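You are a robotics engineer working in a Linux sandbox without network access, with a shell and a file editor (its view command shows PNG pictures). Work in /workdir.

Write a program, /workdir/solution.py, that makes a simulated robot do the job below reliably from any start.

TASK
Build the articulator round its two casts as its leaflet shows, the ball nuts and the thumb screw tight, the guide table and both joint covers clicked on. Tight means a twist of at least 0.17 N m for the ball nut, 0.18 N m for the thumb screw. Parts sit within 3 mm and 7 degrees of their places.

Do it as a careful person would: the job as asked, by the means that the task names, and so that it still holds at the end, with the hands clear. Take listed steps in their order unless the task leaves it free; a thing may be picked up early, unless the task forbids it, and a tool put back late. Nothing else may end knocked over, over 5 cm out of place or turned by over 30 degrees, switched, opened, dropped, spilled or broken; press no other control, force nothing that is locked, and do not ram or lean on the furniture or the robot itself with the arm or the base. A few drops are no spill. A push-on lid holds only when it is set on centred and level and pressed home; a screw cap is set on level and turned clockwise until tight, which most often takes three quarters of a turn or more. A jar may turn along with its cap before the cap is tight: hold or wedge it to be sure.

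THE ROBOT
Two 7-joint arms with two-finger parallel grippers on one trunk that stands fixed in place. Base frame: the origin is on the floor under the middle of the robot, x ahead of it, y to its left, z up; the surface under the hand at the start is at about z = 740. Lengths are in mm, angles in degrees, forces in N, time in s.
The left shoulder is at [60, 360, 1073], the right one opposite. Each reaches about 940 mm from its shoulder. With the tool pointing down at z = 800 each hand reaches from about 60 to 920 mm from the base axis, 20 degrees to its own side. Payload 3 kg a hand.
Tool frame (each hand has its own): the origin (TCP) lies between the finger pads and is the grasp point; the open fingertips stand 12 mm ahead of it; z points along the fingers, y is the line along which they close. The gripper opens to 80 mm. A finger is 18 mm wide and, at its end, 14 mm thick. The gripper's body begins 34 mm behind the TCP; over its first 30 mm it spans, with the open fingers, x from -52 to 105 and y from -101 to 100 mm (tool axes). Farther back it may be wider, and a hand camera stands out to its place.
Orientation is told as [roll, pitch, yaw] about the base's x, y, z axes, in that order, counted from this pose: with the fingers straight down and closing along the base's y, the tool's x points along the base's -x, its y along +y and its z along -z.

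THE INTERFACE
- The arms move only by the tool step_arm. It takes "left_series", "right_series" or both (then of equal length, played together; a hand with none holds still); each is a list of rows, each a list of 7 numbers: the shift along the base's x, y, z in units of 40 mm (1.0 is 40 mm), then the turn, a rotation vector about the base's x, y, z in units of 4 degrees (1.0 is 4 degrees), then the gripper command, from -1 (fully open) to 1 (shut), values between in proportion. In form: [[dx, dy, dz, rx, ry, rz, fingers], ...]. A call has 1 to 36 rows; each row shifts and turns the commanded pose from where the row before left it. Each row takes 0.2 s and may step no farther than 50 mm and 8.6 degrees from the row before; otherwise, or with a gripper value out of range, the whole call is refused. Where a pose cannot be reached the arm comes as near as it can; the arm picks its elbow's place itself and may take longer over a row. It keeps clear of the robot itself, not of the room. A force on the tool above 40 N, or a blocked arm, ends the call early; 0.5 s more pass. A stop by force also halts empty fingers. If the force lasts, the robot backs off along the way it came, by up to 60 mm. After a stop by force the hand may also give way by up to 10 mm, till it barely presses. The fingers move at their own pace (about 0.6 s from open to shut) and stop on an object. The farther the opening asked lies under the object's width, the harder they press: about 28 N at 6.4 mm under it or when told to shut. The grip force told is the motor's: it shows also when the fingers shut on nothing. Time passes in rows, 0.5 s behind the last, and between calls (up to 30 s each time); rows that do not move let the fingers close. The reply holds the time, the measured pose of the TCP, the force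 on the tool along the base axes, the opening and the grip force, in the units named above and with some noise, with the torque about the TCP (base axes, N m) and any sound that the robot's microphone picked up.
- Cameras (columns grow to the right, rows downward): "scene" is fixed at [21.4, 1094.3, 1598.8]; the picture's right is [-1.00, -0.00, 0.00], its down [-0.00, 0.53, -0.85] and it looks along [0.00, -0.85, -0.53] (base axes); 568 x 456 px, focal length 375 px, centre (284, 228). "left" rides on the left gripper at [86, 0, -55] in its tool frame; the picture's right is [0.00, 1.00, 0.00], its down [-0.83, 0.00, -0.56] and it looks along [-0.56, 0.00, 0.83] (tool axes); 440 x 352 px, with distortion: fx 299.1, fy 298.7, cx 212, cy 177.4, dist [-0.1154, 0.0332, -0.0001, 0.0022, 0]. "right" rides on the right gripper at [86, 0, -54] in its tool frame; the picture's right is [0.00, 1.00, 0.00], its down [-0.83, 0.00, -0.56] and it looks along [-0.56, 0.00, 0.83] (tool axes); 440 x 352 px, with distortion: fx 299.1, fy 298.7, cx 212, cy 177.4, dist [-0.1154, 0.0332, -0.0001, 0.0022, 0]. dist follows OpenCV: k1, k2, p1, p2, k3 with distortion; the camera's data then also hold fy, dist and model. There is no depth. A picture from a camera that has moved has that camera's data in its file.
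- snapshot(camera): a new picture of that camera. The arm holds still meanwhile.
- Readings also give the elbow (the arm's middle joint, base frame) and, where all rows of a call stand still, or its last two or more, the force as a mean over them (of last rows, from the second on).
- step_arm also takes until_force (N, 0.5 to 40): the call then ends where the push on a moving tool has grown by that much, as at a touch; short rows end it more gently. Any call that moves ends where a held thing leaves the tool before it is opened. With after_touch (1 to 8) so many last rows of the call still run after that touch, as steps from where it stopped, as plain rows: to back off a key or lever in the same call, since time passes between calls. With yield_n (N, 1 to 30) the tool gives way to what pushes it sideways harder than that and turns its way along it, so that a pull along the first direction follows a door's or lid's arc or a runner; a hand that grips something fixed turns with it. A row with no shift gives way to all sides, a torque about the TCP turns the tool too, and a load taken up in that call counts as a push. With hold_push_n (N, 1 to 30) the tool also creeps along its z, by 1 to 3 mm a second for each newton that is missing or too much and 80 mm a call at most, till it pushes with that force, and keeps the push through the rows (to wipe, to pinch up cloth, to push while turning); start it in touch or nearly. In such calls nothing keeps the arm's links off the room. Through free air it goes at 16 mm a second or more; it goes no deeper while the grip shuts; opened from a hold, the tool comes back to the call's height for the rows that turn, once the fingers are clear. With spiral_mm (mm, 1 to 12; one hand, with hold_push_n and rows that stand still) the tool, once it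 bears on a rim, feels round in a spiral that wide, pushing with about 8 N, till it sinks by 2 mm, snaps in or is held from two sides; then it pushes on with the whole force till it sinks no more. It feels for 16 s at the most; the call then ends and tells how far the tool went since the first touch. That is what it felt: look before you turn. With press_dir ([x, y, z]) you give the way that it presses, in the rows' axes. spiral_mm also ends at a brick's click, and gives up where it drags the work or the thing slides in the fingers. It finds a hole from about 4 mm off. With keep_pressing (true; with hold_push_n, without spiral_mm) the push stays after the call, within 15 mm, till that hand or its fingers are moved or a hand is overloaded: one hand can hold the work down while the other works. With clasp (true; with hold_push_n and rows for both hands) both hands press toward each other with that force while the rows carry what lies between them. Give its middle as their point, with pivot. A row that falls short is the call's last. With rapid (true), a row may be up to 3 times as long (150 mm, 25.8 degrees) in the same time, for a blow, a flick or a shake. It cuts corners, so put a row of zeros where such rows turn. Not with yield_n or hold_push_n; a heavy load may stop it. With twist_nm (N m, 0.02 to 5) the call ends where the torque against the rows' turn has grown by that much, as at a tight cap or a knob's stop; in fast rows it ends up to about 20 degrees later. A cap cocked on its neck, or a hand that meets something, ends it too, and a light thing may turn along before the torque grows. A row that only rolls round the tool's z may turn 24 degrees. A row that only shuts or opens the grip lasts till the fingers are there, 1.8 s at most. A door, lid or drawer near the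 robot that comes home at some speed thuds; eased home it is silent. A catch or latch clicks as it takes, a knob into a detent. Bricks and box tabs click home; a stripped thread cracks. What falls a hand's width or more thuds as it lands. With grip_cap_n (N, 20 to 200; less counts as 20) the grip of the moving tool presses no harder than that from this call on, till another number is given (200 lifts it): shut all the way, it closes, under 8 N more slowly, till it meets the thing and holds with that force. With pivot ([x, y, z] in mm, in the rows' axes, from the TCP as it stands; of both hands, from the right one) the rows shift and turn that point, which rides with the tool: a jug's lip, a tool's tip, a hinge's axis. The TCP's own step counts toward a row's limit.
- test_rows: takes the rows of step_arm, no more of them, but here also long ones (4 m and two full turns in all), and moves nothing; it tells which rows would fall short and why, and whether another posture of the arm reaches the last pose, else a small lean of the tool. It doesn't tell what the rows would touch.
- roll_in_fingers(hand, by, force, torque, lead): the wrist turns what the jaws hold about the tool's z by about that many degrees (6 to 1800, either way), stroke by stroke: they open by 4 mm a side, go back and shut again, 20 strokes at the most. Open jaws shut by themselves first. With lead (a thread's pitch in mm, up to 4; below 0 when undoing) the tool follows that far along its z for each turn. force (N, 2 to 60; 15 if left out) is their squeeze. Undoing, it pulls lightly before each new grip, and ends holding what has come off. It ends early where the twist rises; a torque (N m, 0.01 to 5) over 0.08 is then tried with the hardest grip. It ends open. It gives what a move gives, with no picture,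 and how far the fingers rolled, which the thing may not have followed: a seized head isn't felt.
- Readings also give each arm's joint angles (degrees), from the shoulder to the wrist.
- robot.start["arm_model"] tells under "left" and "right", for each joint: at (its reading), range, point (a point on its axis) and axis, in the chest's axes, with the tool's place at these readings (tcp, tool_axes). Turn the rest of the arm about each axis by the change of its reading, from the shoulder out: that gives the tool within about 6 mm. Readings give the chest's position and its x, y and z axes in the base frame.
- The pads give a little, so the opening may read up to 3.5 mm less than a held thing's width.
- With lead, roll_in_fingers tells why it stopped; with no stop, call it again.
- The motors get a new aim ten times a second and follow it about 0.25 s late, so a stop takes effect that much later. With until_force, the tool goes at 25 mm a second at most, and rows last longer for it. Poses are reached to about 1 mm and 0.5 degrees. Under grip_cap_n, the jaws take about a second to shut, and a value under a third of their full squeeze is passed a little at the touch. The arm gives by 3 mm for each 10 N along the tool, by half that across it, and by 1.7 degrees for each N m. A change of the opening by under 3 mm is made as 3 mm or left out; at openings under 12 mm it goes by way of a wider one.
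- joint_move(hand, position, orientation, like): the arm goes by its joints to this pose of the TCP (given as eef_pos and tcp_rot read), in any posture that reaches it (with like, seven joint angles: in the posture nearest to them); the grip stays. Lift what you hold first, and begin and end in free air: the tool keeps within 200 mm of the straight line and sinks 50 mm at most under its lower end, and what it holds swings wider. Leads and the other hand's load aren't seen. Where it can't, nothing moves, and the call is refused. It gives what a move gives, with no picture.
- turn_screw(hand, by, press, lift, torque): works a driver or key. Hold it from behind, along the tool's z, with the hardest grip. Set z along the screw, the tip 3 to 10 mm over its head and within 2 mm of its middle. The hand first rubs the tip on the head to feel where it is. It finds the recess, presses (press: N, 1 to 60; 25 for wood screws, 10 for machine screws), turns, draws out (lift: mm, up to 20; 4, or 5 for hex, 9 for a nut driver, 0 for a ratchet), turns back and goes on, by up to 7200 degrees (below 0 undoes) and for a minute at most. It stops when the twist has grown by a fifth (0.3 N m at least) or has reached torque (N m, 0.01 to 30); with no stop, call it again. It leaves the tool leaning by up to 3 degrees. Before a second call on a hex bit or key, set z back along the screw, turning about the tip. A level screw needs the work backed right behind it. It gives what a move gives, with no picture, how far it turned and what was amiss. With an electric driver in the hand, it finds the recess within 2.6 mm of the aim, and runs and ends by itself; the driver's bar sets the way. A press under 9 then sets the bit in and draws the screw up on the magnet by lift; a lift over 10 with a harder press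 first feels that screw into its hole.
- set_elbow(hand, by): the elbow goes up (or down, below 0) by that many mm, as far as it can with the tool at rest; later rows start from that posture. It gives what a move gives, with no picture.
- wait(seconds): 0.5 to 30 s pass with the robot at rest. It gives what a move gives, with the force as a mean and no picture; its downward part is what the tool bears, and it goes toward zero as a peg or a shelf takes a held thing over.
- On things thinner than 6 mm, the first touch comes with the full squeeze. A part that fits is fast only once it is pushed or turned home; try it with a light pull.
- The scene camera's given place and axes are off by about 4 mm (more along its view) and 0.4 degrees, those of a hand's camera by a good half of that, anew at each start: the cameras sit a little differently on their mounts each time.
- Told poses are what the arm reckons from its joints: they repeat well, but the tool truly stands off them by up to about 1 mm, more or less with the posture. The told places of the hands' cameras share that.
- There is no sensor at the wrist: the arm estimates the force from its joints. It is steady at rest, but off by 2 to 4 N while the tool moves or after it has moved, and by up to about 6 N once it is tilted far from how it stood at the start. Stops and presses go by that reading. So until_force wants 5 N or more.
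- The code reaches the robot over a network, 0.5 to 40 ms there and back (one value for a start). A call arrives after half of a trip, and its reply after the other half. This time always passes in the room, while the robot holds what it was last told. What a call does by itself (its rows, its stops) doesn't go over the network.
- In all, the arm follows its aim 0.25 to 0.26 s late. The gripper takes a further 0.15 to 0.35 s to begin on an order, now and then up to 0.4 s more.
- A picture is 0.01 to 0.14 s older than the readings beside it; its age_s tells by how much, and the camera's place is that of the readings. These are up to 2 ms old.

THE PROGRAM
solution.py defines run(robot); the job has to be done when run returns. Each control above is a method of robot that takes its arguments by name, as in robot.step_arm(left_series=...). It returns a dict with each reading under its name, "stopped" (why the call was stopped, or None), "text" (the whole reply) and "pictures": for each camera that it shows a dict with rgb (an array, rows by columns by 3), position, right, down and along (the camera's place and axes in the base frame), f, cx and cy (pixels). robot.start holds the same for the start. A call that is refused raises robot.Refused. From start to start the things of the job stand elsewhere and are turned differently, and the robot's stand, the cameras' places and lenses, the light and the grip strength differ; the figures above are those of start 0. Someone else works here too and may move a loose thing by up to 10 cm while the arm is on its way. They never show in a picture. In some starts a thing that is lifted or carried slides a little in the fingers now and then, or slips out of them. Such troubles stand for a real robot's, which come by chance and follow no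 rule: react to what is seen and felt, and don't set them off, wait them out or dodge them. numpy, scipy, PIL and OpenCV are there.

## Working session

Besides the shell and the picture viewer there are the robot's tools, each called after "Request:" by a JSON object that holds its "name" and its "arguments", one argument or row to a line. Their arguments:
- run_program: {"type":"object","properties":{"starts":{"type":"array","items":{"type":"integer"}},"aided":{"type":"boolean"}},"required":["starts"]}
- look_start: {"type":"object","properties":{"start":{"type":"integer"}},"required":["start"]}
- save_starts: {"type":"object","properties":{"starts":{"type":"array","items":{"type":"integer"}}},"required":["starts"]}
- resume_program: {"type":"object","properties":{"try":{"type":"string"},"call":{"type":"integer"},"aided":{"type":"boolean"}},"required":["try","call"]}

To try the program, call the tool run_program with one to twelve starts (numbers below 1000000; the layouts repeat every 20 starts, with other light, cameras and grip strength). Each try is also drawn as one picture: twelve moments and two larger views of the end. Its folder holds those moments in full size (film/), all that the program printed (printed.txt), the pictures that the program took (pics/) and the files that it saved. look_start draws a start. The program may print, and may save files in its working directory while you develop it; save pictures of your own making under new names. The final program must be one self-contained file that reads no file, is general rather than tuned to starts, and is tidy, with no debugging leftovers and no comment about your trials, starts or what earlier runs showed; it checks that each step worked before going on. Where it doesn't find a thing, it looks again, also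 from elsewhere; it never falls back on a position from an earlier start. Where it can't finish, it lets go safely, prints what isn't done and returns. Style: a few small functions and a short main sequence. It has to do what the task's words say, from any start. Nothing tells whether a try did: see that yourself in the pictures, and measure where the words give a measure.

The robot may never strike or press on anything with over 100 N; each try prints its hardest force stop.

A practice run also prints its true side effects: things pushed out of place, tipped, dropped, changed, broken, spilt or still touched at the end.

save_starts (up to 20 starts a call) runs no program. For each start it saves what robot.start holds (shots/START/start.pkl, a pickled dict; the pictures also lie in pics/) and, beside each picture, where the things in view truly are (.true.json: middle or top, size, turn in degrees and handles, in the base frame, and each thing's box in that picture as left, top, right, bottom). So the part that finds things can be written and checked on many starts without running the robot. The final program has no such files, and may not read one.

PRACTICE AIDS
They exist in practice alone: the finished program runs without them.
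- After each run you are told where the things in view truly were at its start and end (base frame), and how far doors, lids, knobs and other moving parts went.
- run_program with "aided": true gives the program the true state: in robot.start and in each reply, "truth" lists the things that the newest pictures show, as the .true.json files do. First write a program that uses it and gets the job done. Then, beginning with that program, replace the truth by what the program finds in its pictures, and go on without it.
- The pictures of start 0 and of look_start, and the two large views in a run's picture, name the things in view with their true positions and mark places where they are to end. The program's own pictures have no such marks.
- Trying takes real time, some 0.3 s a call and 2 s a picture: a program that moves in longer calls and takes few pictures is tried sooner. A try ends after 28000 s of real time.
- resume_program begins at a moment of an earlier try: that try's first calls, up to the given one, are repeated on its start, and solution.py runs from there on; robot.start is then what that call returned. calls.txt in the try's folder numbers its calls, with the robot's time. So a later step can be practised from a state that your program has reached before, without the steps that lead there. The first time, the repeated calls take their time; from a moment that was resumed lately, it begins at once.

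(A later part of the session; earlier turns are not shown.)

```bash
cd /workdir && cat src/10_geometry.py src/20_parts.py src/25_kinds.py
```

```text
import itertools
from dataclasses import dataclass, replace
from functools import cached_property, lru_cache
from operator import itemgetter

import cv2
import numpy as np
from scipy import ndimage
from scipy.spatial import ConvexHull, cKDTree
from scipy.spatial.transform import Rotation

UP = np.array([0.0, 0.0, 1.0])


# ---------------------------------------------------------------- geometry

def frame(axes=np.eye(3), origin=(0, 0, 0)):
    pose = np.eye(4)
    pose[:3, :3], pose[:3, 3] = axes, origin
    return pose


def shift(x=0.0, y=0.0, z=0.0):
    return frame(origin=(x, y, z))


def turn(axis, degrees):
    i, j = {'x': (1, 2), 'y': (2, 0), 'z': (0, 1)}[axis]
    c, s = np.cos(np.radians(degrees)), np.sin(np.radians(degrees))
    pose = np.eye(4)
    pose[i, i], pose[i, j], pose[j, i], pose[j, j] = c, -s, s, c
    return pose


def inv(pose):
    return frame(pose[:3, :3].T, -pose[:3, :3].T @ pose[:3, 3])


def carry(pose, points):
    return np.asarray(points) @ pose[:3, :3].T + pose[:3, 3]


def norm(vectors):
    return np.linalg.norm(vectors, axis=-1)


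def unit(vectors):
    return vectors / np.maximum(norm(vectors), 1e-9)[..., None]


def moved(pose, step):
    """The pose after a step: a shift and a rotation vector (radians) about its origin."""
    return frame(Rotation.from_rotvec(step[3:]).as_matrix() @ pose[:3, :3], pose[:3, 3] + step[:3])


def step_between(start, end):
    spin = Rotation.from_matrix(end[:3, :3] @ start[:3, :3].T).as_rotvec()
    return np.r_[end[:3, 3] - start[:3, 3], spin]


def apart(one, other):
    """Distance in mm and angle in degrees between two poses."""
    step = step_between(one, other)
    return norm(step[:3]), np.degrees(norm(step[3:]))


def wrap(degrees, period=360):
    return (degrees + period / 2) % period - period / 2


def tilt_of(pose):
    return np.degrees(np.arccos(np.clip(pose[2, 2], -1, 1)))


def yaw_of(pose):
    return np.degrees(np.arctan2(pose[1, 0] - pose[0, 1], pose[0, 0] + pose[1, 1]))


def unspun(pose, like):
    """The pose of a round thing, turned about its own axis to be most like another."""
    return pose @ turn('z', yaw_of(inv(pose) @ like))


def raised(pose, height):
    return shift(z=max(height - pose[2, 3], 0)) @ pose


def at_height(outline, z):
    return np.c_[outline, np.full(len(outline), float(z))]


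def circle(radius, centre=(0, 0), count=24):
    angles = np.arange(count) * 2 * np.pi / count
    return np.c_[np.cos(angles), np.sin(angles)] * radius + centre


def mirrored(half):
    """A closed outline from its right half, which runs from front to rear."""
    half = np.array(half, float)
    return np.r_[half, half[::-1] * (-1, 1)]


def rounded_bar(half_length, front, rear, radius):
    arc = circle(radius, count=12)
    return mirrored(np.r_[arc[[9, 10, 11, 0]] + (half_length - radius, front + radius),
                          arc[:4] + (half_length - radius, rear - radius)])


def along(path, spacing):
    """Evenly spread points of a polyline, and its direction at each."""
    legs = np.diff(path, axis=0)
    ends = np.cumsum(norm(legs))
    count = max(int(ends[-1] / spacing), 2)
    runs = (np.arange(count) + 0.5) * ends[-1] / count
    leg = np.searchsorted(ends, runs)
    ways = unit(legs[leg])
    return path[leg + 1] - ways * (ends[leg] - runs)[:, None], ways


class Shape:
    """A rigid body as convex solids, with the edges by which a camera sees it."""

    def __init__(self, spacing=1.5):
        self.spacing = spacing
        self.solids, self.corners, self.balls = [], [], []
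        self.edges = np.zeros((0, 7))   # point, direction, weight
        self.flanks = np.zeros((0, 5))  # point on a cylinder's axis, radius, weight

    def solid(self, corners):
        self.corners.append(np.array(corners, float))
        self.solids.append(np.unique(ConvexHull(corners).equations.round(5), axis=0))
        return self

    def box(self, xs, ys, zs):
        return self.solid(list(itertools.product(xs, ys, zs)))

    def edge(self, path, weight=1.0):
        if weight:
            points, ways = along(np.array(path, float), self.spacing)
            self.edges = np.r_[self.edges, np.c_[points, ways, np.full(len(ways), weight)]]
        return self

    def loop(self, outline, z, weight=1.0):
        return self.edge(at_height(np.r_[outline, outline[:1]], z), weight)

    def prism(self, outline, low, high, weights=(0.5, 1.0)):
        self.loop(outline, low, weights[0]).loop(outline, high, weights[1])
        return self.solid(np.r_[at_height(outline, low), at_height(outline, high)])

    def ring(self, radius, z, centre=(0, 0), weight=1.0):
        return self.loop(circle(radius, centre, 120), z, weight)

    def cylinder(self, radius, low, high, centre=(0, 0), weights=(1.0, 1.0, 1.0), tip=None):
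        """A cylinder or cone; the weights are those of its lower rim, flanks and upper rim."""
        tip = tip or radius
        self.ring(radius, low, centre, weights[0]).ring(tip, high, centre, weights[2])
        if weights[1]:
            axis, _ = along(np.array([(*centre, low), (*centre, high)], float), self.spacing)
            radii = np.interp(axis[:, 2], (low, high), (radius, tip))
            self.flanks = np.r_[self.flanks, np.c_[axis, radii, np.full(len(axis), weights[1])]]
        return self.solid(np.r_[at_height(circle(radius, centre), low), at_height(circle(tip, centre), high)])

    def ball(self, radius, z):
        self.balls.append((radius, z))
        ways = np.array([w for w in itertools.product((-1, 0, 1), repeat=3) if any(w)], float)
        return self.solid(unit(ways) * radius + (0, 0, z))

    def welded(self):
        """Drops the edges along which two of the solids join flush."""
        points, ways = self.edges[:, :3], self.edges[:, 3:6]
        outside = points + np.cross(ways, UP) * 0.7
        seam = (self.distance(outside) < 0.05) & (self.edges[:, 6] <= 1)
        self.edges = self.edges[~seam]
        return self

    @cached_property
    def bounds(self):
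        corners = np.concatenate(self.corners)
        return np.array([corners.min(0), corners.max(0)])

    @cached_property
    def middle(self):
        return self.bounds.mean(0)

    @cached_property
    def radius(self):
        return norm(np.concatenate(self.corners) - self.middle).max()

    @cached_property
    def core(self):
        """Points spread evenly through the body."""
        points = np.random.default_rng(0).uniform(*self.bounds, (8000, 3))
        return points[self.distance(points) < -1][:400]

    @cached_property
    def skin(self):
        """Points a few millimetres apart all over the body's surface."""
        step, points = 2.5 * self.spacing, list(self.corners)
        for corners in self.corners:
            for triangle in corners[ConvexHull(corners).simplices]:
                count = int(norm(triangle - np.roll(triangle, 1, 0)).max() / step) + 1
                i, j = np.triu_indices(count + 1)
                points.append(np.c_[i, j - i, count - j] @ triangle / count)
        points = np.concatenate(points)
        return points[np.unique(points // step, axis=0, return_index=True)[1]]

    def heights(self, pose):
        """The heights of the body's lowest and highest points."""
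        heights = carry(pose, np.concatenate(self.corners))[:, 2]
        return heights.min(), heights.max()

    def distance(self, points):
        """A lower bound of the points' distances from the body; negative inside."""
        return np.min([(points @ planes[:, :3].T + planes[:, 3]).max(1) for planes in self.solids], axis=0)

    def hides(self, points, eye):
        hidden = np.zeros(len(points), bool)
        for planes in self.solids:
            start = points @ planes[:, :3].T + planes[:, 3] + 0.25
            rate = (eye - points) @ planes[:, :3].T + 1e-9
            cross = -start / rate
            enter = np.where(rate < 0, cross, 0).max(1).clip(0)
            hidden |= enter < np.where(rate > 0, cross, 1).min(1)
        return hidden

    def contour(self, eye):
        """The edges and silhouette lines that show from a viewpoint."""
        view = eye[:2] - self.flanks[:, :2]
        spread = np.arccos(np.minimum(self.flanks[:, 3] / np.maximum(norm(view), 1e-6), 1))
        steep = norm(view) / np.maximum(norm(eye - self.flanks[:, :3]), 1e-6)
        lines = [self.edges]
        for side in (-1, 1):
            angle = np.arctan2(view[:, 1], view[:, 0]) + side * spread
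            points = self.flanks[:, :3] + at_height(np.c_[np.cos(angle), np.sin(angle)], 0) * self.flanks[:, 3:4]
            lines.append(np.c_[points, np.tile(UP * side, (len(points), 1)), self.flanks[:, 4] * steep])
        for radius, z in self.balls:
            sight = unit(eye - (0, 0, z))
            across = unit(np.cross(sight, (0.6, 0.8, 0.01)))
            spokes = circle(1) @ np.array([across, np.cross(sight, across)])
            lines.append(np.c_[spokes * radius + (0, 0, z), np.cross(sight, spokes), np.full(len(spokes), 0.5)])
        lines = np.concatenate(lines)
        return lines, ~self.hides(lines[:, :3], eye)


# ---------------------------------------------------------------- the parts' shapes
# A part's axes are those it has when built in: z up from its underside, y toward the posts.

POSTS = [(-55, 60), (55, 60)]
FRONT_HOLE = (0, -72)
FRAME_PEGS = [(0, -16), (0, 16)]
CAST_PEGS = [(-14, 0), (14, 0)]
CAST_BASE = mirrored([(1, -30.5), (19.7, -24.8), (29, -8.4), (34.3, 20.2), (29.9, 28.8)])
WAX_OUTER = np.array([(0, -27.2), (7, -26.2), (14, -23.4), (22.1, -17), (26.5, -10), (29.2, -2), (33.2, 10), (35.3, 25.7)])
WAX_INNER = np.array([(0, -13.9), (3.5, -13.6), (7, -12.7), (10, -9.5), (12.1, -5), (14.2, 1), (16.1, 12), (18.8, 27.3)])


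def drilled(shape, radius, z, centres, weight=2):
    for centre in centres:
        shape.ring(radius, z, centre, weight)
    return shape


def pegged(shape, z):
    for centre in CAST_PEGS:
        shape.cylinder(4.3, z, z + 5.4, centre, (0.4, 1, 1), tip=2.85)
    return shape


def toothed(shape, low, high):
    arch = mirrored([(0, -22), (11, -19), (20, -8), (27, 21)])
    for pair in (0, 1, 2, 4, 5, 6):
        shape.prism(np.r_[circle(4.5, arch[pair], 6), circle(4.5, arch[pair + 1], 6)], low, high, (0, 0))
    return shape


def lower_frame_shape():
    nose = mirrored([(11, -89.7), (17.2, -88), (21.8, -82), (36, -19.5), (36, 50)])
    shape = Shape(2).prism(rounded_bar(69, 44.8, 75, 5.2), 0, 16.4).prism(nose, 0, 16.4).welded()
    for post, peg in zip(POSTS, FRAME_PEGS):
        shape.cylinder(2.8, 16.4, 102, post, (0, 0.7, 0.5)).cylinder(2.8, 16.4, 21.7, peg, (0.3, 0.3, 0.3), tip=2.5)
    return drilled(shape, 4.4, 16.4, [FRONT_HOLE])


def upper_frame_shape():
    nose = mirrored([(7, -87.5), (14.5, -84), (17.7, -76), (22.2, 50)])
    shape = Shape(2).prism(rounded_bar(69, 45.8, 73.8, 5.3), 0, 9.7).prism(nose, 0, 9.7).welded()
    return drilled(drilled(shape, 4.4, 9.7, [FRONT_HOLE, (0, 0)]), 6.4, 9.7, POSTS)


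def crossbar_shape():
    return drilled(Shape(2).prism(rounded_bar(67.1, -11.1, 11.1, 7.4), 0, 9.8), 3.9, 9.8, [(-55, 0), (55, 0)])


def lower_plate_shape():
    return pegged(drilled(Shape().cylinder(28.7, 0, 8.6), 3.2, 8.6, FRAME_PEGS), 8.6)


def upper_plate_shape():
    return drilled(Shape().cylinder(28.7, 0, 8.6), 4.6, 8.6, CAST_PEGS + [(0, 0)])


def lower_cast_shape():
    return toothed(Shape().cylinder(27.4, 0, 11, weights=(1, 0.5, 0)).prism(CAST_BASE, 11, 22.4, (1, 0.6)), 22, 33.5)


def upper_cast_shape():
    shape = Shape().cylinder(27.7, 23.9, 32.3).prism(CAST_BASE, 10.9, 22.6, (0.4, 1))
    return toothed(pegged(shape, 32.3), 0.5, 11)


def wax_shape():
    shape = Shape()
    for side in ((1, 1), (-1, 1)):
        outer, inner = WAX_OUTER * side, WAX_INNER * side
        for path, z in itertools.product((outer, inner), (0, 8.7)):
            shape.edge(at_height(path, z))
        shape.edge(at_height([outer[-1], inner[-1]], 5.6))
        for k in range(len(outer) - 1):
            shape.prism(np.r_[outer[k:k + 2], inner[k:k + 2]], 0, 8.7, (0, 0))
    return shape


def guide_shape():
    return Shape().cylinder(14.9, 9.5, 18.6).cylinder(4, 0, 9.5, weights=(0, 0, 0))


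def pillar_shape():
    return Shape().cylinder(8.5, 0, 65.7).ring(4.1, 65.7, weight=0.5)


def nut_shape():
    return Shape().cylinder(12.4, 0, 10.6).ball(5.5, 17.9)


def pin_shape():
    return Shape().cylinder(7.4, 105, 119.2).cylinder(2.9, 0, 105, weights=(0, 0.5, 0))


def screw_shape():
    shape = Shape().cylinder(13.9, 25.2, 36).cylinder(7, 18, 25.2, weights=(0.3, 0.3, 0))
    return shape.cylinder(3, 0.9, 18, weights=(0.3, 1, 0.3))


def cover_shape():
    return Shape().cylinder(12, 0, 12.9)


def rack_shape():
    shape = Shape(2).prism(rounded_bar(66, -24, 24, 2), 0, 25.5)
    for x in (-50, 0, 50):
        shape.cylinder(3, 25.5, 46, (x, 0), (0, 0, 0))
    return shape


# ---------------------------------------------------------------- the kinds of things

BENCH = 740.0
# Colours as multiples of the bench's grey.
STEEL, WHITE, BLACK = (1.15, 1.15, 1.18), (1.42, 1.38, 1.34), (0.25, 0.25, 0.25)
RED, PINK, BLUE = (1.1, 0.36, 0.33), (1.11, 0.54, 0.6), (0.33, 0.54, 0.88)
YELLOW, MINT, TEAL = (1.19, 0.98, 0.48), (0.86, 1.02, 0.89), (0.34, 0.8, 0.78)
BRASS, WOOD, MAT = (0.91, 0.76, 0.45), (0.9, 0.7, 0.46), (0.29, 0.49, 0.41)


@dataclass(eq=False)
class Kind:
    name: str
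    shape: Shape
    colours: list
    period: int = 0         # the turn about z after which it is the same again; 0 if it is round
    holds: tuple = ()       # where to pinch it: x, y, z, the tool's yaw, how far back the TCP stays, the width
    entry: float = 8        # how far above its seat it begins to meet the other parts
    tilts: tuple = (0,)     # the ways it can lie, as turns about x; the usual one first
    floors: tuple = (0,)    # the heights above the bench at which to look for it
    squeeze: float = 200    # the hardest grip that it bears
    proud: float = 0        # how far above its seat it rests until it is screwed or clicked home


LOWER_FRAME = Kind('lower frame', lower_frame_shape(), [STEEL], 360)
UPPER_FRAME = Kind('upper frame', upper_frame_shape(), [STEEL], 360,
                   [(0, 18, 5, 90, 8.5, 42), (0, 2, 5, 90, 8.5, 41), (0, 32, 5, 90, 8.5, 43)], 13)
CROSSBAR = Kind('crossbar', crossbar_shape(), [STEEL], 180, [(x, 0, 5, 0, 8.5, 22) for x in (24, -24, 30, -30, 0, 12, -12)], 20)
LOWER_PLATE = Kind('blue plate', lower_plate_shape(), [BLUE], 180, [(0, 0, 5, yaw, 8.5, 57.5) for yaw in range(0, 180, 15)])
UPPER_PLATE = Kind('red plate', upper_plate_shape(), [RED], 180, LOWER_PLATE.holds)
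LOWER_CAST = Kind('lower cast', lower_cast_shape(), [YELLOW], 360, [(0, 5, 16, 90, 3, 66), (0, -0.8, 16, 0, 3, 59.5)])
UPPER_CAST = Kind('upper cast', upper_cast_shape(), [WHITE, MINT], 360, [(0, 0, 28, yaw, 8, 55.5) for yaw in range(0, 180, 15)])
# The wax cracks if it is squeezed across its arch, so it is taken by its wall.
WAX_WALL = [(22.8, 4, 76), (20.7, -3, 72), (24.8, 12, 79), (18.3, -9.3, 61), (15.5, -13.6, 50), (11.5, -17, 36),
            (7.5, -19.2, 22), (3.5, -20.2, 10), (0, -20.5, 0)]
WAX = Kind('wax bite', wax_shape(), [PINK], 360,
           [(side * x, y, 5, side * yaw, 8, 16) for x, y, yaw in WAX_WALL for side in (1, -1)], squeeze=20)
GUIDE = Kind('guide table', guide_shape(), [WHITE], 0, [(0, 0, 14, 0, 8.5, 30)], 10, floors=(0, 10), proud=1.2)
PILLAR = Kind('pillar', pillar_shape(), [BLACK], 0, [(0, 0, 58, 0, 6, 17), (0, 0, 20, 0, 5, 17)], 86, (0, 90), (26, 0))
NUT = Kind('ball nut', nut_shape(), [BRASS], 0, [(0, 0, 6, 0, 9, 25)], 10, proud=5.6)
PIN = Kind('incisal pin', pin_shape(), [RED], 0, [(0, 0, 111, 0, 3, 15), (0, 0, 70, 0, 8, 6)], 88, (0, 88), (4, 0))
SCREW = Kind('thumb screw', screw_shape(), [BLACK], 0, [(0, 0, 31, 0, 3, 28), (0, 0, 7, 0, 3, 6)], 18,
             (180, 65, 93), (0, 10), proud=6)
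COVER = Kind('joint cover', cover_shape(), [TEAL], 0, [(0, 0, 7, 0, 7.5, 24)], 4, proud=1.3)
RACK = Kind('pillar rack', rack_shape(), [WOOD], 180)
THREADED, CLICKED = (NUT, SCREW), (GUIDE, COVER)

# The leaflet's order, with each part's seat in the lower frame's axes.
LEAFLET = [(LOWER_PLATE, (0, 0, 17)), (GUIDE, (*FRONT_HOLE, 8)), (LOWER_CAST, (0, 0, 26)), (WAX, (0, -0.8, 57)),
           (UPPER_CAST, (0, 0, 62.4)), (UPPER_PLATE, (0, 0, 95.4)), *[(PILLAR, (*post, 17)) for post in POSTS],
           (CROSSBAR, (0, 60, 83)), *[(NUT, (*post, 93)) for post in POSTS], (UPPER_FRAME, (0, 0, 104.4)),
           (PIN, (*FRONT_HOLE, 27)), (SCREW, (0, 0, 96.4)), *[(COVER, (*post, 115)) for post in POSTS]]
```

```bash
cd /workdir && cat src/30_vision.py src/35_search.py
```

```text
# ---------------------------------------------------------------- seeing

OPPONENT = np.array([[0.33, 0.34, 0.33], [0.9, -0.9, 0.0], [0.45, 0.45, -0.9]], np.float32)
ON_BENCH = (30, 30, 0.01, 0.01, 0.01, 30)  # how far a fit may go: mm along and degrees about x, y, z
IN_HAND = (10, 1, 10, 0.05, 20, 0.05)
FREE = (30, 30, 30, 30, 30, 30)


class Picture:
    """A hand camera's picture, white-balanced on the grey in it."""

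    def __init__(self, data, tool, mount, fingers):
        self.data, self.tool, self.pose, self.fingers = data, tool, tool @ mount, fingers
        self.focal = np.array([data['f'], data.get('fy', data['f'])])
        self.centre = np.array([data['cx'], data['cy']])
        self.dist = np.array(data.get('dist', np.zeros(5)), float)
        rgb = np.asarray(data['rgb'], np.float32)
        self.size = np.array(rgb.shape[1::-1])
        some = rgb[::4, ::4].reshape(-1, 3)
        grey = some[(np.ptp(some, axis=1) < 0.25 * some.max(1)) & (some.max(1) > 0.5 * np.percentile(some, 90))]
        self.rgb = cv2.GaussianBlur(rgb / np.median(grey if len(grey) > 50 else some + 1, axis=0), (0, 0), 0.6)
        self.shades = self.rgb @ OPPONENT.T

    def project(self, points):
        """The pixels of points, and which of them lie in the picture."""
        local = carry(inv(self.pose), points)
        depth = np.maximum(local[..., 2], 1)
        x, y = local[..., 0] / depth, local[..., 1] / depth
        r2 = np.minimum(x * x + y * y, 2)
        k1, k2, p1, p2, k3 = self.dist
        gain = 1 + r2 * (k1 + r2 * (k2 + r2 * k3))
        pixels = np.stack([x * gain + 2 * p1 * x * y + p2 * (r2 + 2 * x * x),
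                           y * gain + 2 * p2 * x * y + p1 * (r2 + 2 * y * y)], -1) * self.focal + self.centre
        return pixels, (r2 < 2) & (depth > 1) & (pixels > 2).all(-1) & (pixels < self.size - 3).all(-1)

    def shows(self, points, others=()):
        """Which points are in the picture and not behind the fingers or other things."""
        eye = self.pose[:3, 3]
        seen = self.project(points)[1]
        for shape, pose in [(self.fingers, self.tool)] * bool(self.fingers) + list(others):
            local, local_eye = carry(inv(pose), points), carry(inv(pose), eye)
            near = seen & (norm(np.cross(unit(local - local_eye), shape.middle - local_eye)) < shape.radius)
            if near.any():
                seen[near] = ~shape.hides(local[near], local_eye)
        return seen

    def mask(self, things=()):
        """A picture that is 0 where the fingers or the things are and 1 elsewhere."""
        mask = np.ones(self.rgb.shape[:2], np.uint8)
        for shape, pose in [(self.fingers, self.tool), *things]:
            for corners in shape.corners:
                pixels, inside = self.project(carry(pose, corners))
                if inside.any():
                    cv2.fillConvexPoly(mask, cv2.convexHull(pixels.round().astype(np.int32)), 0)
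        return cv2.erode(mask, np.ones((7, 7), np.uint8))

    def contour(self, shape, pose, others=()):
        lines, open_ = shape.contour(carry(inv(pose), self.pose[:3, 3]))
        lines = lines[open_]
        return lines[self.shows(carry(pose, lines[:, :3]), others)]

    def contrasts(self, lines, pose, reach):
        """Edge contrast at half-pixel steps across the lines; also their pixels and normals."""
        points = carry(pose, lines[:, :3])
        pixels = self.project(points)[0]
        ways = unit(self.project(points + 0.1 * lines[:, 3:6] @ pose[:3, :3].T)[0] - pixels)
        normals = ways[:, ::-1] * (1, -1)
        across = np.arange(-reach - 1, reach + 1.1, 0.5)
        grid = pixels[:, None] + across[:, None] * normals[:, None]
        profile = sum(sample(self.shades, grid + k * ways[:, None]) for k in (-1, 0, 1)) / 3
        return norm(profile[:, 2:] - profile[:, :-2]), pixels, normals

    def match(self, lines, pose, reach):
        """For each point of the lines: the nearest strong edge's pixel, the normal, and a weight."""
        contrast, pixels, normals = self.contrasts(lines, pose, reach)
        before, middle, after = contrast[:, :-2], contrast[:, 1:-1], contrast[:, 2:]
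        across = np.arange(-reach, reach + 0.1, 0.5)
        worth = np.where((middle >= before) & (middle > after), clarity(middle), 0)
        best = np.arange(len(lines)), (worth * np.exp(-(across / reach) ** 2)).argmax(1)
        bend = np.minimum((before - 2 * middle + after)[best], -1e-6)
        offset = across[best[1]] + np.clip(0.25 * (before - after)[best] / bend, -0.5, 0.5)
        return pixels + offset[:, None] * normals, normals, worth[best] * lines[:, 6]


def sample(image, pixels):
    pixels = pixels.astype(np.float32)
    return cv2.remap(image, pixels[..., 0], pixels[..., 1], cv2.INTER_CUBIC, borderMode=cv2.BORDER_REPLICATE)


def clarity(contrast):
    return contrast ** 2 / (contrast ** 2 + 0.05 ** 2)


def edge_equations(picture, lines, pose, reach):
    """Weighted offsets of the seen edges from the lines, their rates of change with a shift, and the points."""
    found, normals, weights = picture.match(lines, pose, reach)
    points = carry(pose, lines[:, :3])
    pixels = picture.project(points + np.r_[np.zeros((1, 3)), 0.01 * np.eye(3)][:, None])[0]
    offsets = ((found - pixels[0]) * normals).sum(1)
    rates = ((pixels[1:] - pixels[0]) * normals).sum(2).T / 0.01
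    weights = np.sqrt(weights) / (1 + (2.5 * offsets / reach) ** 2)
    return offsets * weights, rates * weights[:, None], points


def stiffness(freedom):
    return np.diag(1 / np.r_[freedom[:3], np.radians(freedom[3:])] ** 2)


def fit(shape, pose, pictures, freedom=ON_BENCH, others=(), pivot=None):
    """Moves a shape, along and about the axes of a pivot, until its contour lies on the pictures' edges."""
    start = pivot = shift(*pose[:3, 3]) if pivot is None else pivot
    offset = inv(pivot) @ pose
    basis = np.kron(np.eye(2), pivot[:3, :3])
    prior = basis @ stiffness(freedom) @ basis.T
    for count, reach in enumerate((7, 4, 3, 2, 1.5, 1.5)):
        if count % 2 == 0:
            contours = [picture.contour(shape, pivot @ offset, others) for picture in pictures]
        left, right = prior.copy(), prior @ step_between(pivot, start)
        for picture, lines in zip(pictures, contours):
            if len(lines):
                offsets, rates, points = edge_equations(picture, lines, pivot @ offset, reach)
                rows = np.c_[rates, np.cross(points - pivot[:3, 3], rates)]
                left += rows.T @ rows
                right += rows.T @ offsets
        pivot = moved(pivot, np.linalg.solve(left, right))
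    return pivot @ offset


def support(shape, pose, pictures, others=()):
    """The share of a shape's contour that lies on edges in the pictures."""
    found, total = 0.0, 10.0
    for picture in pictures:
        lines = picture.contour(shape, pose, others)
        if len(lines):
            pixels, _, weights = picture.match(lines, pose, 2)
            offsets = norm(pixels - picture.project(carry(pose, lines[:, :3]))[0])
            slack = 0.8 + 80 / norm(picture.pose[:3, 3] - pose[:3, 3])
            found += weights @ np.exp(-(offsets / slack) ** 2)
            total += lines[:, 6].sum()
    return found / total


def best_fit(shape, guesses, pictures, freedom, others=(), pivot=None):
    """The support and the pose of the best of the fits from several guesses."""
    poses = [fit(shape, guess, pictures, freedom, others, pivot) for guess in guesses]
    return max(((support(shape, pose, pictures, others), pose) for pose in poses), key=itemgetter(0))


# ---------------------------------------------------------------- searching

CELL = 2.0
CREDIBLE, CERTAIN = 0.2, 0.45


def likeness(rgb, colours):
    """From 0 to 1: how well pixels match one of the colours, in light or shade."""
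    value = rgb.mean(-1).clip(0.02)
    hue = rgb / value[..., None]
    best = 0
    for colour in np.array(colours):
        tint = colour / colour.mean()
        slack = 0.04 + 0.02 / colour.mean() + 0.2 * norm(tint - 1)
        shade = np.log(value / colour.mean()) / (0.3 + 0.05 / colour.mean() + 0.5 * norm(tint - 1))
        best = np.maximum(best, 1 / (1 + (((hue - tint) ** 2).sum(-1) / slack ** 2 + shade ** 2) ** 2))
    return best


def colour_share(colours, points, pictures, others):
    shares = [likeness(sample(picture.rgb, picture.project(points[None])[0])[0], colours)[picture.shows(points, others)]
              for picture in pictures]
    return sum(map(np.sum, shares)) / (sum(map(len, shares)) + 2)


def credit(kind, pose, pictures, others=()):
    """How well the pictures bear out a thing: its edges show, and its colour fills it but not its surroundings."""
    shape = kind.shape
    filled = colour_share(kind.colours, carry(pose, shape.core[:60]), pictures, others)
    if likeness(np.ones(3), kind.colours) < 0.1:
        around = at_height(circle(shape.radius + 2), 0) + carry(pose, shape.middle)
        filled *= (1 - colour_share(kind.colours, around, pictures, others)) ** 2
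    return support(shape, pose, pictures, others) * np.sqrt(filled)


def settle(shape, pose, pictures, others=()):
    """Fits a thing as it is thought to lie, or in any attitude if that suits the pictures much better."""
    poses = [fit(shape, pose, pictures, freedom, others) for freedom in (ON_BENCH, FREE)]
    flat, free = (support(shape, pose, pictures, others) for pose in poses)
    sunk = shape.heights(poses[1])[0] < BENCH - 3
    return poses[int(free > 1.1 * flat + 0.04 and not sunk)]


def overlaps(shape, pose, things):
    points = carry(pose, shape.core[:100])
    return any(np.mean(other.distance(carry(inv(place), points)) < 0) > 0.3 for other, place in things)


def best_views(pictures, point, count=5):
    showing = [picture for picture in pictures if picture.shows(point[None])[0]]
    return sorted(showing, key=lambda picture: norm(picture.pose[:3, 3] - point))[:count]


def resting(shape, tilt, floor):
    pose = turn('x', tilt)
    return shift(z=BENCH + floor - shape.heights(pose)[0]) @ pose


class Overview:
    """Pictures merged into maps of a part of the bench, as seen from above."""

    def __init__(self, pictures, low, high):
        self.pictures, self.levels = pictures, {}
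        self.grid = np.stack(np.meshgrid(*(np.arange(a, b, CELL) for a, b in zip(low, high)), indexing='ij'), -1)
        self.images = [np.dstack([cv2.GaussianBlur(picture.rgb, (0, 0), 0.7), picture.mask()]) for picture in pictures]

    def flatten(self, picture, image, height):
        """An image laid onto the level plane at a height, and where on that plane it shows anything."""
        coarse = cv2.resize(self.grid, None, fx=0.25, fy=0.25, interpolation=cv2.INTER_AREA)
        pixels, inside = picture.project(np.dstack([coarse, np.full(coarse.shape[:2], height)]))
        fine = cv2.resize(np.dstack([pixels, inside]).astype(np.float32), self.grid.shape[1::-1])
        flat = cv2.remap(image, fine[..., 0], fine[..., 1], cv2.INTER_LINEAR)
        return flat[..., :-1], flat[..., -1] * fine[..., 2] > 0.99

    def level(self, height):
        """At a height: the edges (their doubled direction as a complex number), the colours, and what is seen."""
        if height not in self.levels:
            edges, colours, count = 0, 0, 0
            for picture, image in zip(self.pictures, self.images):
                rgb, seen = self.flatten(picture, image, height)
                slopes = np.gradient(cv2.transform(rgb, OPPONENT), axis=(0, 1))
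                doubled = (slopes[0] + 1j * slopes[1]) ** 2 @ np.ones(3, np.complex64)
                edges += seen * doubled / (abs(doubled) + 0.04 ** 2)
                colours += seen[..., None] * rgb
                count += seen.astype(np.float32)
            self.levels[height] = edges / (count + 0.3), colours / count.clip(1)[..., None], count > 0
        return self.levels[height]

    def guesses(self, kind, rest, count, yaws=None):
        """The poses, turned and shifted from a resting pose, at which a thing fits the maps best."""
        shape = kind.shape
        rest = shift(*-carry(rest, shape.middle)[:2]) @ rest
        lines, open_ = shape.contour(carry(inv(rest), (0, 0, BENCH + 500)))
        lines = lines[open_]
        points, weights = carry(rest, lines[:, :3]), lines[:, 6] / lines[:, 6].sum()
        edges, colours, _ = self.level(5 * round(points[:, 2] @ weights / 5))
        maps = np.dstack([edges.real, edges.imag, likeness(colours, kind.colours)]).astype(np.float32)
        half = int(shape.radius / CELL) + 3
        maps = np.pad(cv2.GaussianBlur(maps, (0, 0), 0.6), ((half, half), (half, half), (0, 0)))
        period = kind.period if abs(rest[2, 2]) > 0.99 else 360
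        yaws = np.arange(0, period or 1, min(300 / shape.radius, 12)) if yaws is None else yaws
        scores = []
        for yaw in yaws:
            pose = turn('z', yaw) @ rest
            doubled = -(lines[:, 3:6] @ pose[:2, :3].T @ (1, 1j)) ** 2 * weights
            pattern = np.zeros((2 * half + 1, 2 * half + 1, 3), np.float32)
            for spots, values in ((lines[:, :3], np.c_[doubled.real, doubled.imag, 0 * weights]),
                                  (shape.core, (0, 0, 0.5 / len(shape.core)))):
                np.add.at(pattern, tuple((carry(pose, spots)[:, :2] / CELL + half).round().astype(int).T), values)
            scores.append(cv2.matchTemplate(maps, pattern, cv2.TM_CCORR))
        scores, found, near = np.array(scores), [], max(shape.radius - 60, 10)
        for _ in range(count):
            k, i, j = np.unravel_index(scores.argmax(), scores.shape)
            found.append(shift(*self.grid[i, j]) @ turn('z', yaws[k]) @ rest)
            scores[abs(wrap(yaws - yaws[k], period or 1)) < 25] *= norm(self.grid - self.grid[i, j]) > near
        return found

    def find(self, kind, known, possible):
        """The credit and the pose of the most credible thing of a kind that isn't one of the known things."""
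        best = 0, None
        for tilt, floor in itertools.product(kind.tilts, kind.floors):
            for guess in filter(possible, self.guesses(kind, resting(kind.shape, tilt, floor), 5)):
                views = best_views(self.pictures, carry(guess, kind.shape.middle))
                pose = settle(kind.shape, guess, views, known)
                if not overlaps(kind.shape, pose, known):
                    best = max(best, (credit(kind, pose, views, known), pose), key=itemgetter(0))
            if best[0] > CERTAIN:
                break
        return best

    @cached_property
    def leaflet_foot(self):
        """For each column of the maps: the x at which the leaflets' warm white paper begins, or infinity."""
        colours = self.level(BENCH)[1]
        value = colours.mean(-1).clip(0.02)
        warmth = (colours[..., 0] - colours[..., 2]) / value
        paper = (warmth > 0.035) & (warmth < 0.2) & (value > 0.85)
        paper = ndimage.binary_opening(ndimage.binary_closing(paper, np.ones((3, 9))), np.ones((2, 40)))
        foot = ndimage.median_filter(np.where(paper, self.grid[..., 0], np.inf).min(0), 31)
        return np.where(abs(foot - min(np.median(foot), 2000)) < 45, foot, np.inf)

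    def leaflets(self):
        """Points all over the leaflets' faces, which lean away from the robot, and over their sides."""
        foot, there = at_height(np.c_[self.leaflet_foot, self.grid[0, :, 1]], BENCH), np.isfinite(self.leaflet_foot)
        ends = foot[there & ~ndimage.binary_erosion(there)]
        return np.concatenate([foot[there][::3] + (0.53 * z, 0, z) for z in range(0, 270, 6)]
                              + [ends + (x, 0, z) for z in range(0, 270, 6) for x in np.arange(0.53 * z, 190, 12)])

    def clutter(self, known):
        """Points that fill the low things on the bench other than the known ones: no picture sees the bench through them."""
        images = []
        for picture in self.pictures:
            value = picture.rgb.mean(-1)
            bare = (value > 0.42) & (np.ptp(picture.rgb, axis=-1) < 0.2 * value) | (likeness(picture.rgb, [MAT]) > 0.2)
            images.append(np.dstack([bare, picture.mask(known)]).astype(np.float32))
        points, filled = [], True
        for height in BENCH + np.array([5, 12, 19, 26, 34]):
            flats = [self.flatten(picture, image, height) for picture, image in zip(self.pictures, images)]
            filled &= (sum(seen for _, seen in flats) > 0) & (sum(bare[..., 0] * seen for bare, seen in flats) < 0.5)
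            filled = ndimage.binary_opening(filled, np.ones((3, 3)))
            points.append(at_height(self.grid[::2, ::2][filled[::2, ::2]], height))
        return np.concatenate(points)
```

```bash
cd /workdir && cat src/40_arm.py src/50_bench.py src/60_plan.py
```

```text
# ---------------------------------------------------------------- the arms

DOWN = frame(np.diag([-1.0, 1.0, -1.0]))
WIDE = 80.0
WRIST = 207.0
REACH = 713.0


class Setback(Exception):
    """A step did not go as planned. It may name a thing that has to be looked for."""

    def __init__(self, reason, missing=None):
        super().__init__(reason)
        self.missing = missing


def finger_shape(opening):
    shape = Shape(3)
    for side in (-1, 1):
        shape.box((-10, 10), (side * (opening / 2 - 0.5), side * (opening / 2 + 15)), (-8, 11.5))
        shape.solid([(x, side * (opening / 2 + y), z) for x in (-12, 12) for y, z in ((6, -6), (17, -5), (14, -37), (28, -37))])
    return shape


@lru_cache(maxsize=None)
def hand_shape(opening):
    """Fingers, body, the box at its side, the camera, its stalk, and the wrist."""
    shape = finger_shape(opening)
    shape.solid([(side * x, y, z) for side in (-1, 1) for y in (-103, 103) for x, z in ((20, -34), (30, -100), (25, -130))])
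    shape.box((-53, -20), (-20, 20), (-88, -43))
    shape.solid([(x, y, z) for y in (-15, 15) for x, z in ((73, -61), (97, -45), (114, -69), (90, -86))])
    shape.solid([(x, y, z) for y in (-6, 6) for x, z in ((25, -83), (25, -99), (85, -60), (85, -76))])
    return shape.prism(circle(47, count=12), -260, -98, (0, 0))


def pad_edges():
    """The dark finger pads' outline as the hand's camera sees it, with the gripper wide open."""
    shape = Shape(1)
    for side in ((1, 1, 1), (1, -1, 1)):
        for line in ([(8.7, 48.5, 9.88), (8.7, 41.2, 9.7)], [(8.7, 49.46, 8.5), (8.7, 49.51, -2.8)],
                     [(7, 49.4, -4.36), (-7, 48.43, -5.35)], [(-8.7, 47.5, -5.45), (-8.7, 41.3, -5.26)]):
            shape.edge(np.array(line) * side)
    return shape


def lean_of(pose):
    """The rotation vector that takes a tool from pointing straight down to its direction."""
    axis = np.cross(-UP, pose[:3, 2])
    return unit(axis) * np.arctan2(norm(axis), -pose[2, 2])


def heading_of(pose):
    return yaw_of(moved(pose, np.r_[0, 0, 0, -lean_of(pose)]) @ DOWN)


def tool_pose(origin, heading, lean=(0, 0, 0)):
    return moved(turn('z', heading) @ DOWN, np.r_[origin, lean])


class Arm:
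    def __init__(self, robot, side):
        self.robot, self.side, self.sign = robot, side, 1 if side == 'left' else -1
        self.reply, self.opening = robot.start, WIDE
        self.aim, self.readings = self.pose, 3
        self.other, self.held, self.grip, self.snaps = None, None, None, 0
        self.rest = tool_pose((330, 640 * self.sign, 1010), 0)
        self.shoulder = np.add(robot.start['chest position'], robot.start['arm_model'][side]['point'][0])
        data = robot.start['pictures'][side]
        axes = Rotation.from_matrix(np.c_[data['right'], data['down'], data['along']]).as_matrix()
        self.mount = inv(self.pose) @ frame(axes, data['position'])

    def reading(self, name):
        return np.array(self.reply[f'{self.side}_{name}'])

    @property
    def pose(self):
        axes = Rotation.from_euler('xyz', self.reading('tcp_rot'), degrees=True).as_matrix()
        return frame(axes, self.reading('eef_pos')) @ DOWN

    def look(self):
        data = self.robot.snapshot(camera=self.side)['pictures'][self.side]
        return Picture(data, self.pose, self.mount, finger_shape(self.reading('grip_width')))

    def calibrate(self, pictures):
        """Finds how the camera sits on its mount from where the open finger pads show in the pictures' mean."""
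        rgb = np.mean([picture.data['rgb'] for picture in pictures], axis=0)
        mean, pads = Picture({**pictures[0].data, 'rgb': rgb}, np.eye(4), self.mount, None), pad_edges()
        across = np.arange(-7, 7.1, 0.5)
        steps = np.array(list(itertools.product(across, across, range(-14, 15)))) @ self.mount[:3, :3].T
        slope = norm(np.stack(np.gradient(cv2.GaussianBlur(mean.shades[..., 0], (0, 0), 1)), -1))
        best = np.sqrt(sample(slope, mean.project(pads.edges[::2, :3] + steps[:, None])[0]).clip(0)).sum(1).argmax()
        seen = fit(pads, shift(*steps[best]), [mean], (9, 9, 9, 0.01, 0.01, 1), pivot=frame(self.mount[:3, :3]))
        self.mount = inv(seen) @ self.mount
        for picture in pictures:
            picture.pose = picture.tool @ self.mount

    def stretch(self, pose):
        """How far the arm reaches out for a pose, or for the same pose lifted clear of the bench."""
        out = pose[:3, 3] - WRIST * pose[:3, 2] - self.shoulder
        return np.hypot(max(abs(out[2]), 130), norm(out[:2]) - 88)

    def forearm(self, pose):
        """Roughly the forearm's direction."""
        out = pose[:3, 3] - WRIST * pose[:3, 2] - self.shoulder
        return 0.6 * out - UP * np.sqrt(max(326 ** 2 - (0.45 * self.stretch(pose)) ** 2, 0))

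    def forearm_end(self, pose):
        """The middle of the joint that stands out beside the wrist."""
        axis = pose[:3, 2]
        return pose[:3, 3] - WRIST * axis + 88 * unit(np.cross(axis, np.cross(axis, self.forearm(pose))))

    def middle(self, pose):
        """The heading at which the wrist is in the middle of its range."""
        x, y, _ = Rotation.from_rotvec(-lean_of(pose)).apply(self.forearm(pose))
        return np.degrees(np.arctan2(y, x)) - 45 * self.sign

    def heading(self, pose):
        """The tool's heading, counted through the turns that the wrist allows."""
        middle = self.middle(pose)
        return middle + wrap(heading_of(pose) - middle)

    def strain(self, pose):
        """A cost that grows toward the arm's limits, and is infinite beyond them."""
        stretch, twist = self.stretch(pose), abs(wrap(heading_of(pose) - self.middle(pose)))
        return np.inf if stretch > REACH or twist > 150 else 0.01 * max(stretch - 620, 0) + (twist / 150) ** 2

    def in_reach(self, pose):
        """The pose, drawn toward the shoulder as far as that is needed."""
        inward = unit((self.shoulder - pose[:3, 3])[:2])
        return shift(*inward * 1.1 * max(self.stretch(pose) - REACH, 0)) @ pose

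    def line(self, start, end, stride=45.0):
        """The poses from start to end, a row apart and slowing down at both ends."""
        first, last = (np.r_[pose[:3, 3], self.heading(pose), lean_of(pose)] for pose in (start, end))
        change = last - first
        rows = max(norm(change[:3]) / stride, (abs(change[3]) + np.degrees(norm(change[4:]))) / 8.3)
        pace = np.r_[0.4, np.ones(int(rows)), 0.45, 0.15]
        states = first + np.outer(np.cumsum(pace) / pace.sum(), change)
        return [self.in_reach(tool_pose(state[:3], state[3], state[4:])) for state in states[:-1]] + [end]

    def follow(self, poses, **options):
        """Moves through the poses, one a row. Returns why it stopped early, or None."""
        for first in range(0, len(poses), 36):
            chunk = poses[first:first + 36]
            steps = [step_between(a, b) for a, b in zip([self.aim] + chunk, chunk)]
            rows = [np.r_[step[:3] / 40, np.degrees(step[3:]) / 4, 1 - 2 * self.opening / WIDE].tolist() for step in steps]
            try:
                self.reply = self.robot.step_arm(**{f'{self.side}_series': rows}, **options)
            except self.robot.Refused as refusal:
                raise Setback(f'a move was refused ({refusal})') from refusal
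            self.aim = chunk[-1]
            self.snaps += 'snap' in self.reply['text']
            stopped = self.reply['stopped'] or 'out of reach' in self.reply['text'] and 'a place was out of reach'
            if stopped or 'hold_push_n' in options:
                self.reckon(afresh=True)
                if stopped and 'asked' not in stopped and 'spiral_mm' not in options:
                    raise Setback(stopped)
                return stopped

    def reckon(self, afresh=False):
        """The commanded pose isn't told, so it is estimated as a running mean of the readings."""
        self.readings = 1 if afresh else min(self.readings + 1, 5)
        self.aim = moved(self.aim, step_between(self.aim, self.pose) / self.readings)

    def move(self, *goals, stride=45.0, **options):
        legs = [self.line(start, end, stride) for start, end in zip((self.aim, *goals), goals)]
        stopped = self.follow(sum(legs, []), **options)
        if not options:
            self.reckon()
        return stopped

    def set_fingers(self, opening, force=200):
        self.opening = float(np.clip(opening, 0, WIDE))
        self.follow([self.aim], grip_cap_n=force)
        return self.reading('grip_width')


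# ---------------------------------------------------------------- what is known of the bench

@dataclass(eq=False)
class Part:
    kind: Kind
    seat: np.ndarray = None
    pose: np.ndarray = None
    built: bool = False

    @property
    def centre(self):
        return carry(self.pose, self.kind.shape.middle)


def all_turns(pose, period):
    return [pose @ turn('z', yaw) for yaw in range(0, 360, period or 15)]


class Bench:
    def __init__(self, arms):
        self.arms = arms   # the one at work comes first
        self.gauge = None  # the arm whose camera last measured the lower frame
        self.base = Part(LOWER_FRAME, np.eye(4), built=True)
        self.parts = [Part(kind, shift(*seat)) for kind, seat in LEAFLET]
        self.things = [Part(RACK), self.base, *self.parts]
        self.scenery = np.zeros((0, 3))
        self.back = (0,), (np.inf,)

    def others(self, *parts):
        return [(thing.kind.shape, thing.pose) for thing in self.things if thing not in parts and thing.pose is not None]

    def obstacles(self, *parts):
        return np.concatenate([self.scenery] + [carry(pose, shape.skin) for shape, pose in self.others(*parts)])

    def obstacles_to_come(self, part):
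        """What will stand about when it is the part's turn."""
        earlier = self.parts[:self.parts.index(part)]
        built = [carry(self.base.pose @ other.seat, other.kind.shape.skin) for other in earlier]
        return np.concatenate([self.obstacles(part, *earlier), *built])

    def note(self, part, pose):
        """Takes down a part's pose. What is built goes along with the lower frame."""
        for thing in self.parts:
            if part is self.base and thing.built:
                thing.pose = pose @ inv(part.pose) @ thing.pose
        part.pose = pose

    def before_leaflets(self, pose):
        ys, xs = self.back
        return pose[0, 3] < xs[abs(np.subtract(ys, pose[1, 3])).argmin()] + 10

    def search(self, overview, part):
        """Looks for a part in an overview. Returns whether it shows there."""
        riders = [thing for thing in self.parts if thing.built and part is self.base]
        merit, pose = overview.find(part.kind, self.others(part, *riders), self.before_leaflets)
        if merit > CREDIBLE:
            self.note(part, pose)
        return merit > CREDIBLE

    def chart(self, pictures):
        """Finds the leaflets, the parts that aren't built in yet, and what else stands about."""
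        overview = Overview(pictures, (200, -768), (1000, 768))
        self.back = overview.grid[0, :, 1], overview.leaflet_foot
        wanted = [thing for thing in self.things if thing is self.base or not thing.built]
        for thing in wanted:
            thing.pose = thing.pose if thing.built else None
        for thing in sorted(wanted, key=lambda thing: -thing.kind.shape.radius):
            self.search(overview, thing)
        self.scenery = np.r_[overview.leaflets(), overview.clutter(self.others())]

    def neighbours(self, part, within):
        """The other loose parts that lie within a distance of a part."""
        loose = [other for other in self.parts if other is not part and other.pose is not None and not other.built]
        return [other for other in loose
                if part.kind.shape.distance(carry(inv(part.pose) @ other.pose, other.kind.shape.skin)).min() < within]

    def misfit(self, part):
        """How far a part is from its seat, in mm and in degrees."""
        error, period = inv(self.base.pose @ part.seat) @ part.pose, part.kind.period
        middle = part.kind.shape.middle
        return norm(carry(error, middle) - middle), np.hypot(tilt_of(error), wrap(yaw_of(error), period) if period else 0)

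    def seats(self, part):
        return all_turns(self.base.pose @ part.seat @ shift(z=part.kind.proud), part.kind.period)

    def spare_places(self, part):
        """Poses at which a part can be put aside, with room all round and in easy reach of both arms."""
        spots = np.array(list(itertools.product(range(380, 580, 15), range(-330, 391, 15))))
        room = cKDTree(self.obstacles(part)[:, :2]).query(spots)[0] - part.kind.shape.radius
        spot = spots[np.argmax(np.minimum(room, 70) - 0.05 * norm(spots - part.centre[:2]))]
        return all_turns(shift(*spot) @ resting(part.kind.shape, part.kind.tilts[0], 0), 15)


# ---------------------------------------------------------------- planning

MEETING = np.array([430.0, 0.0, 1000.0])


@dataclass(eq=False)
class Grip:
    tool: np.ndarray  # the tool's pose in the part's axes
    width: float
    lean: float
    cost: float


@lru_cache(maxsize=None)
def grips(kind):
    found = []
    for rank, (x, y, z, yaw, back, width) in enumerate(kind.holds):
        for spin, lean in itertools.product(range(0, 360, 180 if kind.period else 15), range(-175, 181, 5)):
            tool = shift(x, y, z) @ turn('z', yaw + spin) @ DOWN @ turn('y', lean) @ shift(z=-back)
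            askew = abs(wrap(lean, 90))
            found.append(Grip(tool, width, lean, 0.03 * rank + 5 * bool(askew) + 0.05 * askew))
    return found


def clearance(shape, pose, points):
    near = points[norm(points - carry(pose, shape.middle)) < shape.radius + 15]
    return shape.distance(carry(inv(pose), near)).min(initial=15)


def finger_room(tool, width, points):
    """The hand's margin from a part between its fingers and from points around it, and the opening that gives it."""
    openings = [min(round(width + extra), WIDE) for extra in (20, 12, 7)]
    return max((min((opening - width) / 2, clearance(hand_shape(opening), tool, points)), opening) for opening in openings)


def crowding(margin):
    return 25 / margin - 2.5 if margin > 0.5 else np.inf


def cheapest(options, extra):
    """The least sum of an option's cost and its extra cost, which is slow to work out; and that option."""
    best = np.inf, None
    for cost, option in sorted(options, key=itemgetter(0)):
        if cost < best[0]:
            best = min(best, (cost + extra(option), option), key=itemgetter(0))
    return best


def need(choice, reason):
    cost, option = choice
    if cost == np.inf:
        raise Setback(reason)
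    return option


def beside_meeting(arm):
    return tool_pose(MEETING + (0, 220 * arm.sign, 0), -30 * arm.sign)


def meeting(giver, grip, receiver, other):
    """The cost and the giver's pose for a handover in which both hands lean alike toward each other."""
    lean = np.arccos(np.clip(grip.tool[:3, 2] @ other.tool[:3, 2], -1, 1)) / 2
    options = []
    for heading in range(0, 360, 10):
        taking = tool_pose(MEETING, heading, (-receiver.sign * lean, 0, 0))
        giving = taking @ inv(other.tool) @ grip.tool
        unlike = norm(giving[:3, 2] - taking[:3, 2] * (1, -1, 1))
        options.append((20 * unlike + giver.strain(giving) + receiver.strain(taking), giving))
    return min(options, key=itemgetter(0))


def route(arm, goal, obstacles):
    """The way to a goal: up, across at the lowest height that is clear, and down."""
    bodies = [(hand_shape(round(float(arm.reading('grip_width')))), np.eye(4)), (hand_shape(arm.opening), np.eye(4))]
    if arm.held:
        bodies[1] = arm.held.kind.shape, inv(arm.grip.tool)
    for height in np.arange(min(max(arm.aim[2, 3], goal[2, 3]), 1060), 1075, 15):
        up, over = (arm.in_reach(raised(pose, height)) for pose in (arm.aim, goal))
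        if all(clearance(shape, pose @ offset, obstacles) > 12
               for pose in arm.line(up, over, 25) for shape, offset in bodies):
            break
    return [pose for pose, end in ((up, arm.aim), (over, goal)) if pose[2, 3] > end[2, 3] + 1] + [goal]


class Planner:
    """Chooses the arms and the grips for bringing a part to its seat, or for putting it aside."""

    def __init__(self, bench, part, aside=False, obstacles=None):
        self.part, self.arms = part, bench.arms
        self.places = bench.spare_places(part) if aside else bench.seats(part)
        self.most_tilt = 50 if aside else 5 if part.kind in THREADED else 21
        self.obstacles = bench.obstacles(part) if obstacles is None else obstacles
        self.rooms, self.passes = {}, {}

    def room(self, tool, width):
        key = (tool.round(2) + 0).tobytes(), width
        if key not in self.rooms:
            lowest = hand_shape(width).heights(tool)[0]
            self.rooms[key] = finger_room(tool, width, self.obstacles[self.obstacles[:, 2] > lowest - 0.5])
        return self.rooms[key]

    def tightness(self, arm, tool, width):
        return crowding(min(self.room(tool, width)[0], (norm(self.obstacles - arm.forearm_end(tool)).min() - 65) / 2))

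    def final_tilt(self, grip):
        return tilt_of(self.places[0] @ grip.tool @ DOWN)

    def turns_over(self, grip):
        return self.final_tilt(grip) > 60

    def placing(self, arm, grip):
        """The cost and the best of the places for an arm that holds the part in a grip."""
        if self.final_tilt(grip) > self.most_tilt:
            return np.inf, None
        return cheapest([(arm.strain(place @ grip.tool), place) for place in self.places],
                        lambda place: self.tightness(arm, place @ grip.tool, grip.width))

    def passing(self, grip, receiver, giver=None):
        """The cost and the grip with which the receiver best takes the part over from the other hand."""
        hand = carry(grip.tool, hand_shape(grip.width).skin)

        def extra(other):
            cost = crowding(finger_room(other.tool, other.width, hand)[0]) + self.fouling(other)
            if cost < np.inf:
                cost += self.placing(receiver, other)[0] + (meeting(giver, grip, receiver, other)[0] if giver else 0)
            return cost
        return cheapest([(other.cost + 5 * abs(other.tool[:3, 1] @ grip.tool[:3, 1]), other)
                         for other in grips(self.part.kind) if other.lean % 180 == 0 and self.final_tilt(other) < 1], extra)

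    def fouling(self, grip):
        return 0 if clearance(hand_shape(min(grip.width + 10, WIDE)), grip.tool, self.part.kind.shape.skin) > 0 else np.inf

    def takings(self):
        """The grips that suit the way the part lies, each raised so that the hand stays above what it lies on."""
        floor = self.part.kind.shape.heights(self.part.pose)[0]
        for grip in grips(self.part.kind):
            tool = self.part.pose @ grip.tool
            tilt, skew = tilt_of(tool @ DOWN), abs(tool[2, 1])
            if tilt < 50 and skew < 0.35:
                lift = max(floor + 1.5 - hand_shape(grip.width).heights(tool)[0], 0)
                if lift < 4.5:
                    yield replace(grip, tool=inv(self.part.pose) @ shift(z=lift) @ tool,
                                  cost=grip.cost + 0.1 * tilt + 20 * skew + lift)

    def onward(self, arm, grip):
        """The cost of getting the part to its place from a grip, by way of the other hand if it must be turned over."""
        if not self.turns_over(grip):
            return self.placing(arm, grip)[0]
        key = arm, grip.width, grip.lean
        if key not in self.passes:
            self.passes[key] = self.passing(grip, arm.other)[0]
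        return self.passes[key]

    def taking(self):
        """The cost, and the arm and grip with which to pick the part up. The arm at work is preferred."""
        def extra(option):
            arm, grip = option
            cost = self.tightness(arm, self.part.pose @ grip.tool, grip.width) + self.fouling(grip)
            return cost + self.onward(arm, grip) if cost < np.inf else cost
        return cheapest([(grip.cost + arm.strain(self.part.pose @ grip.tool) + rank, (arm, grip))
                         for grip in self.takings() for rank, arm in enumerate(self.arms)], extra)
```

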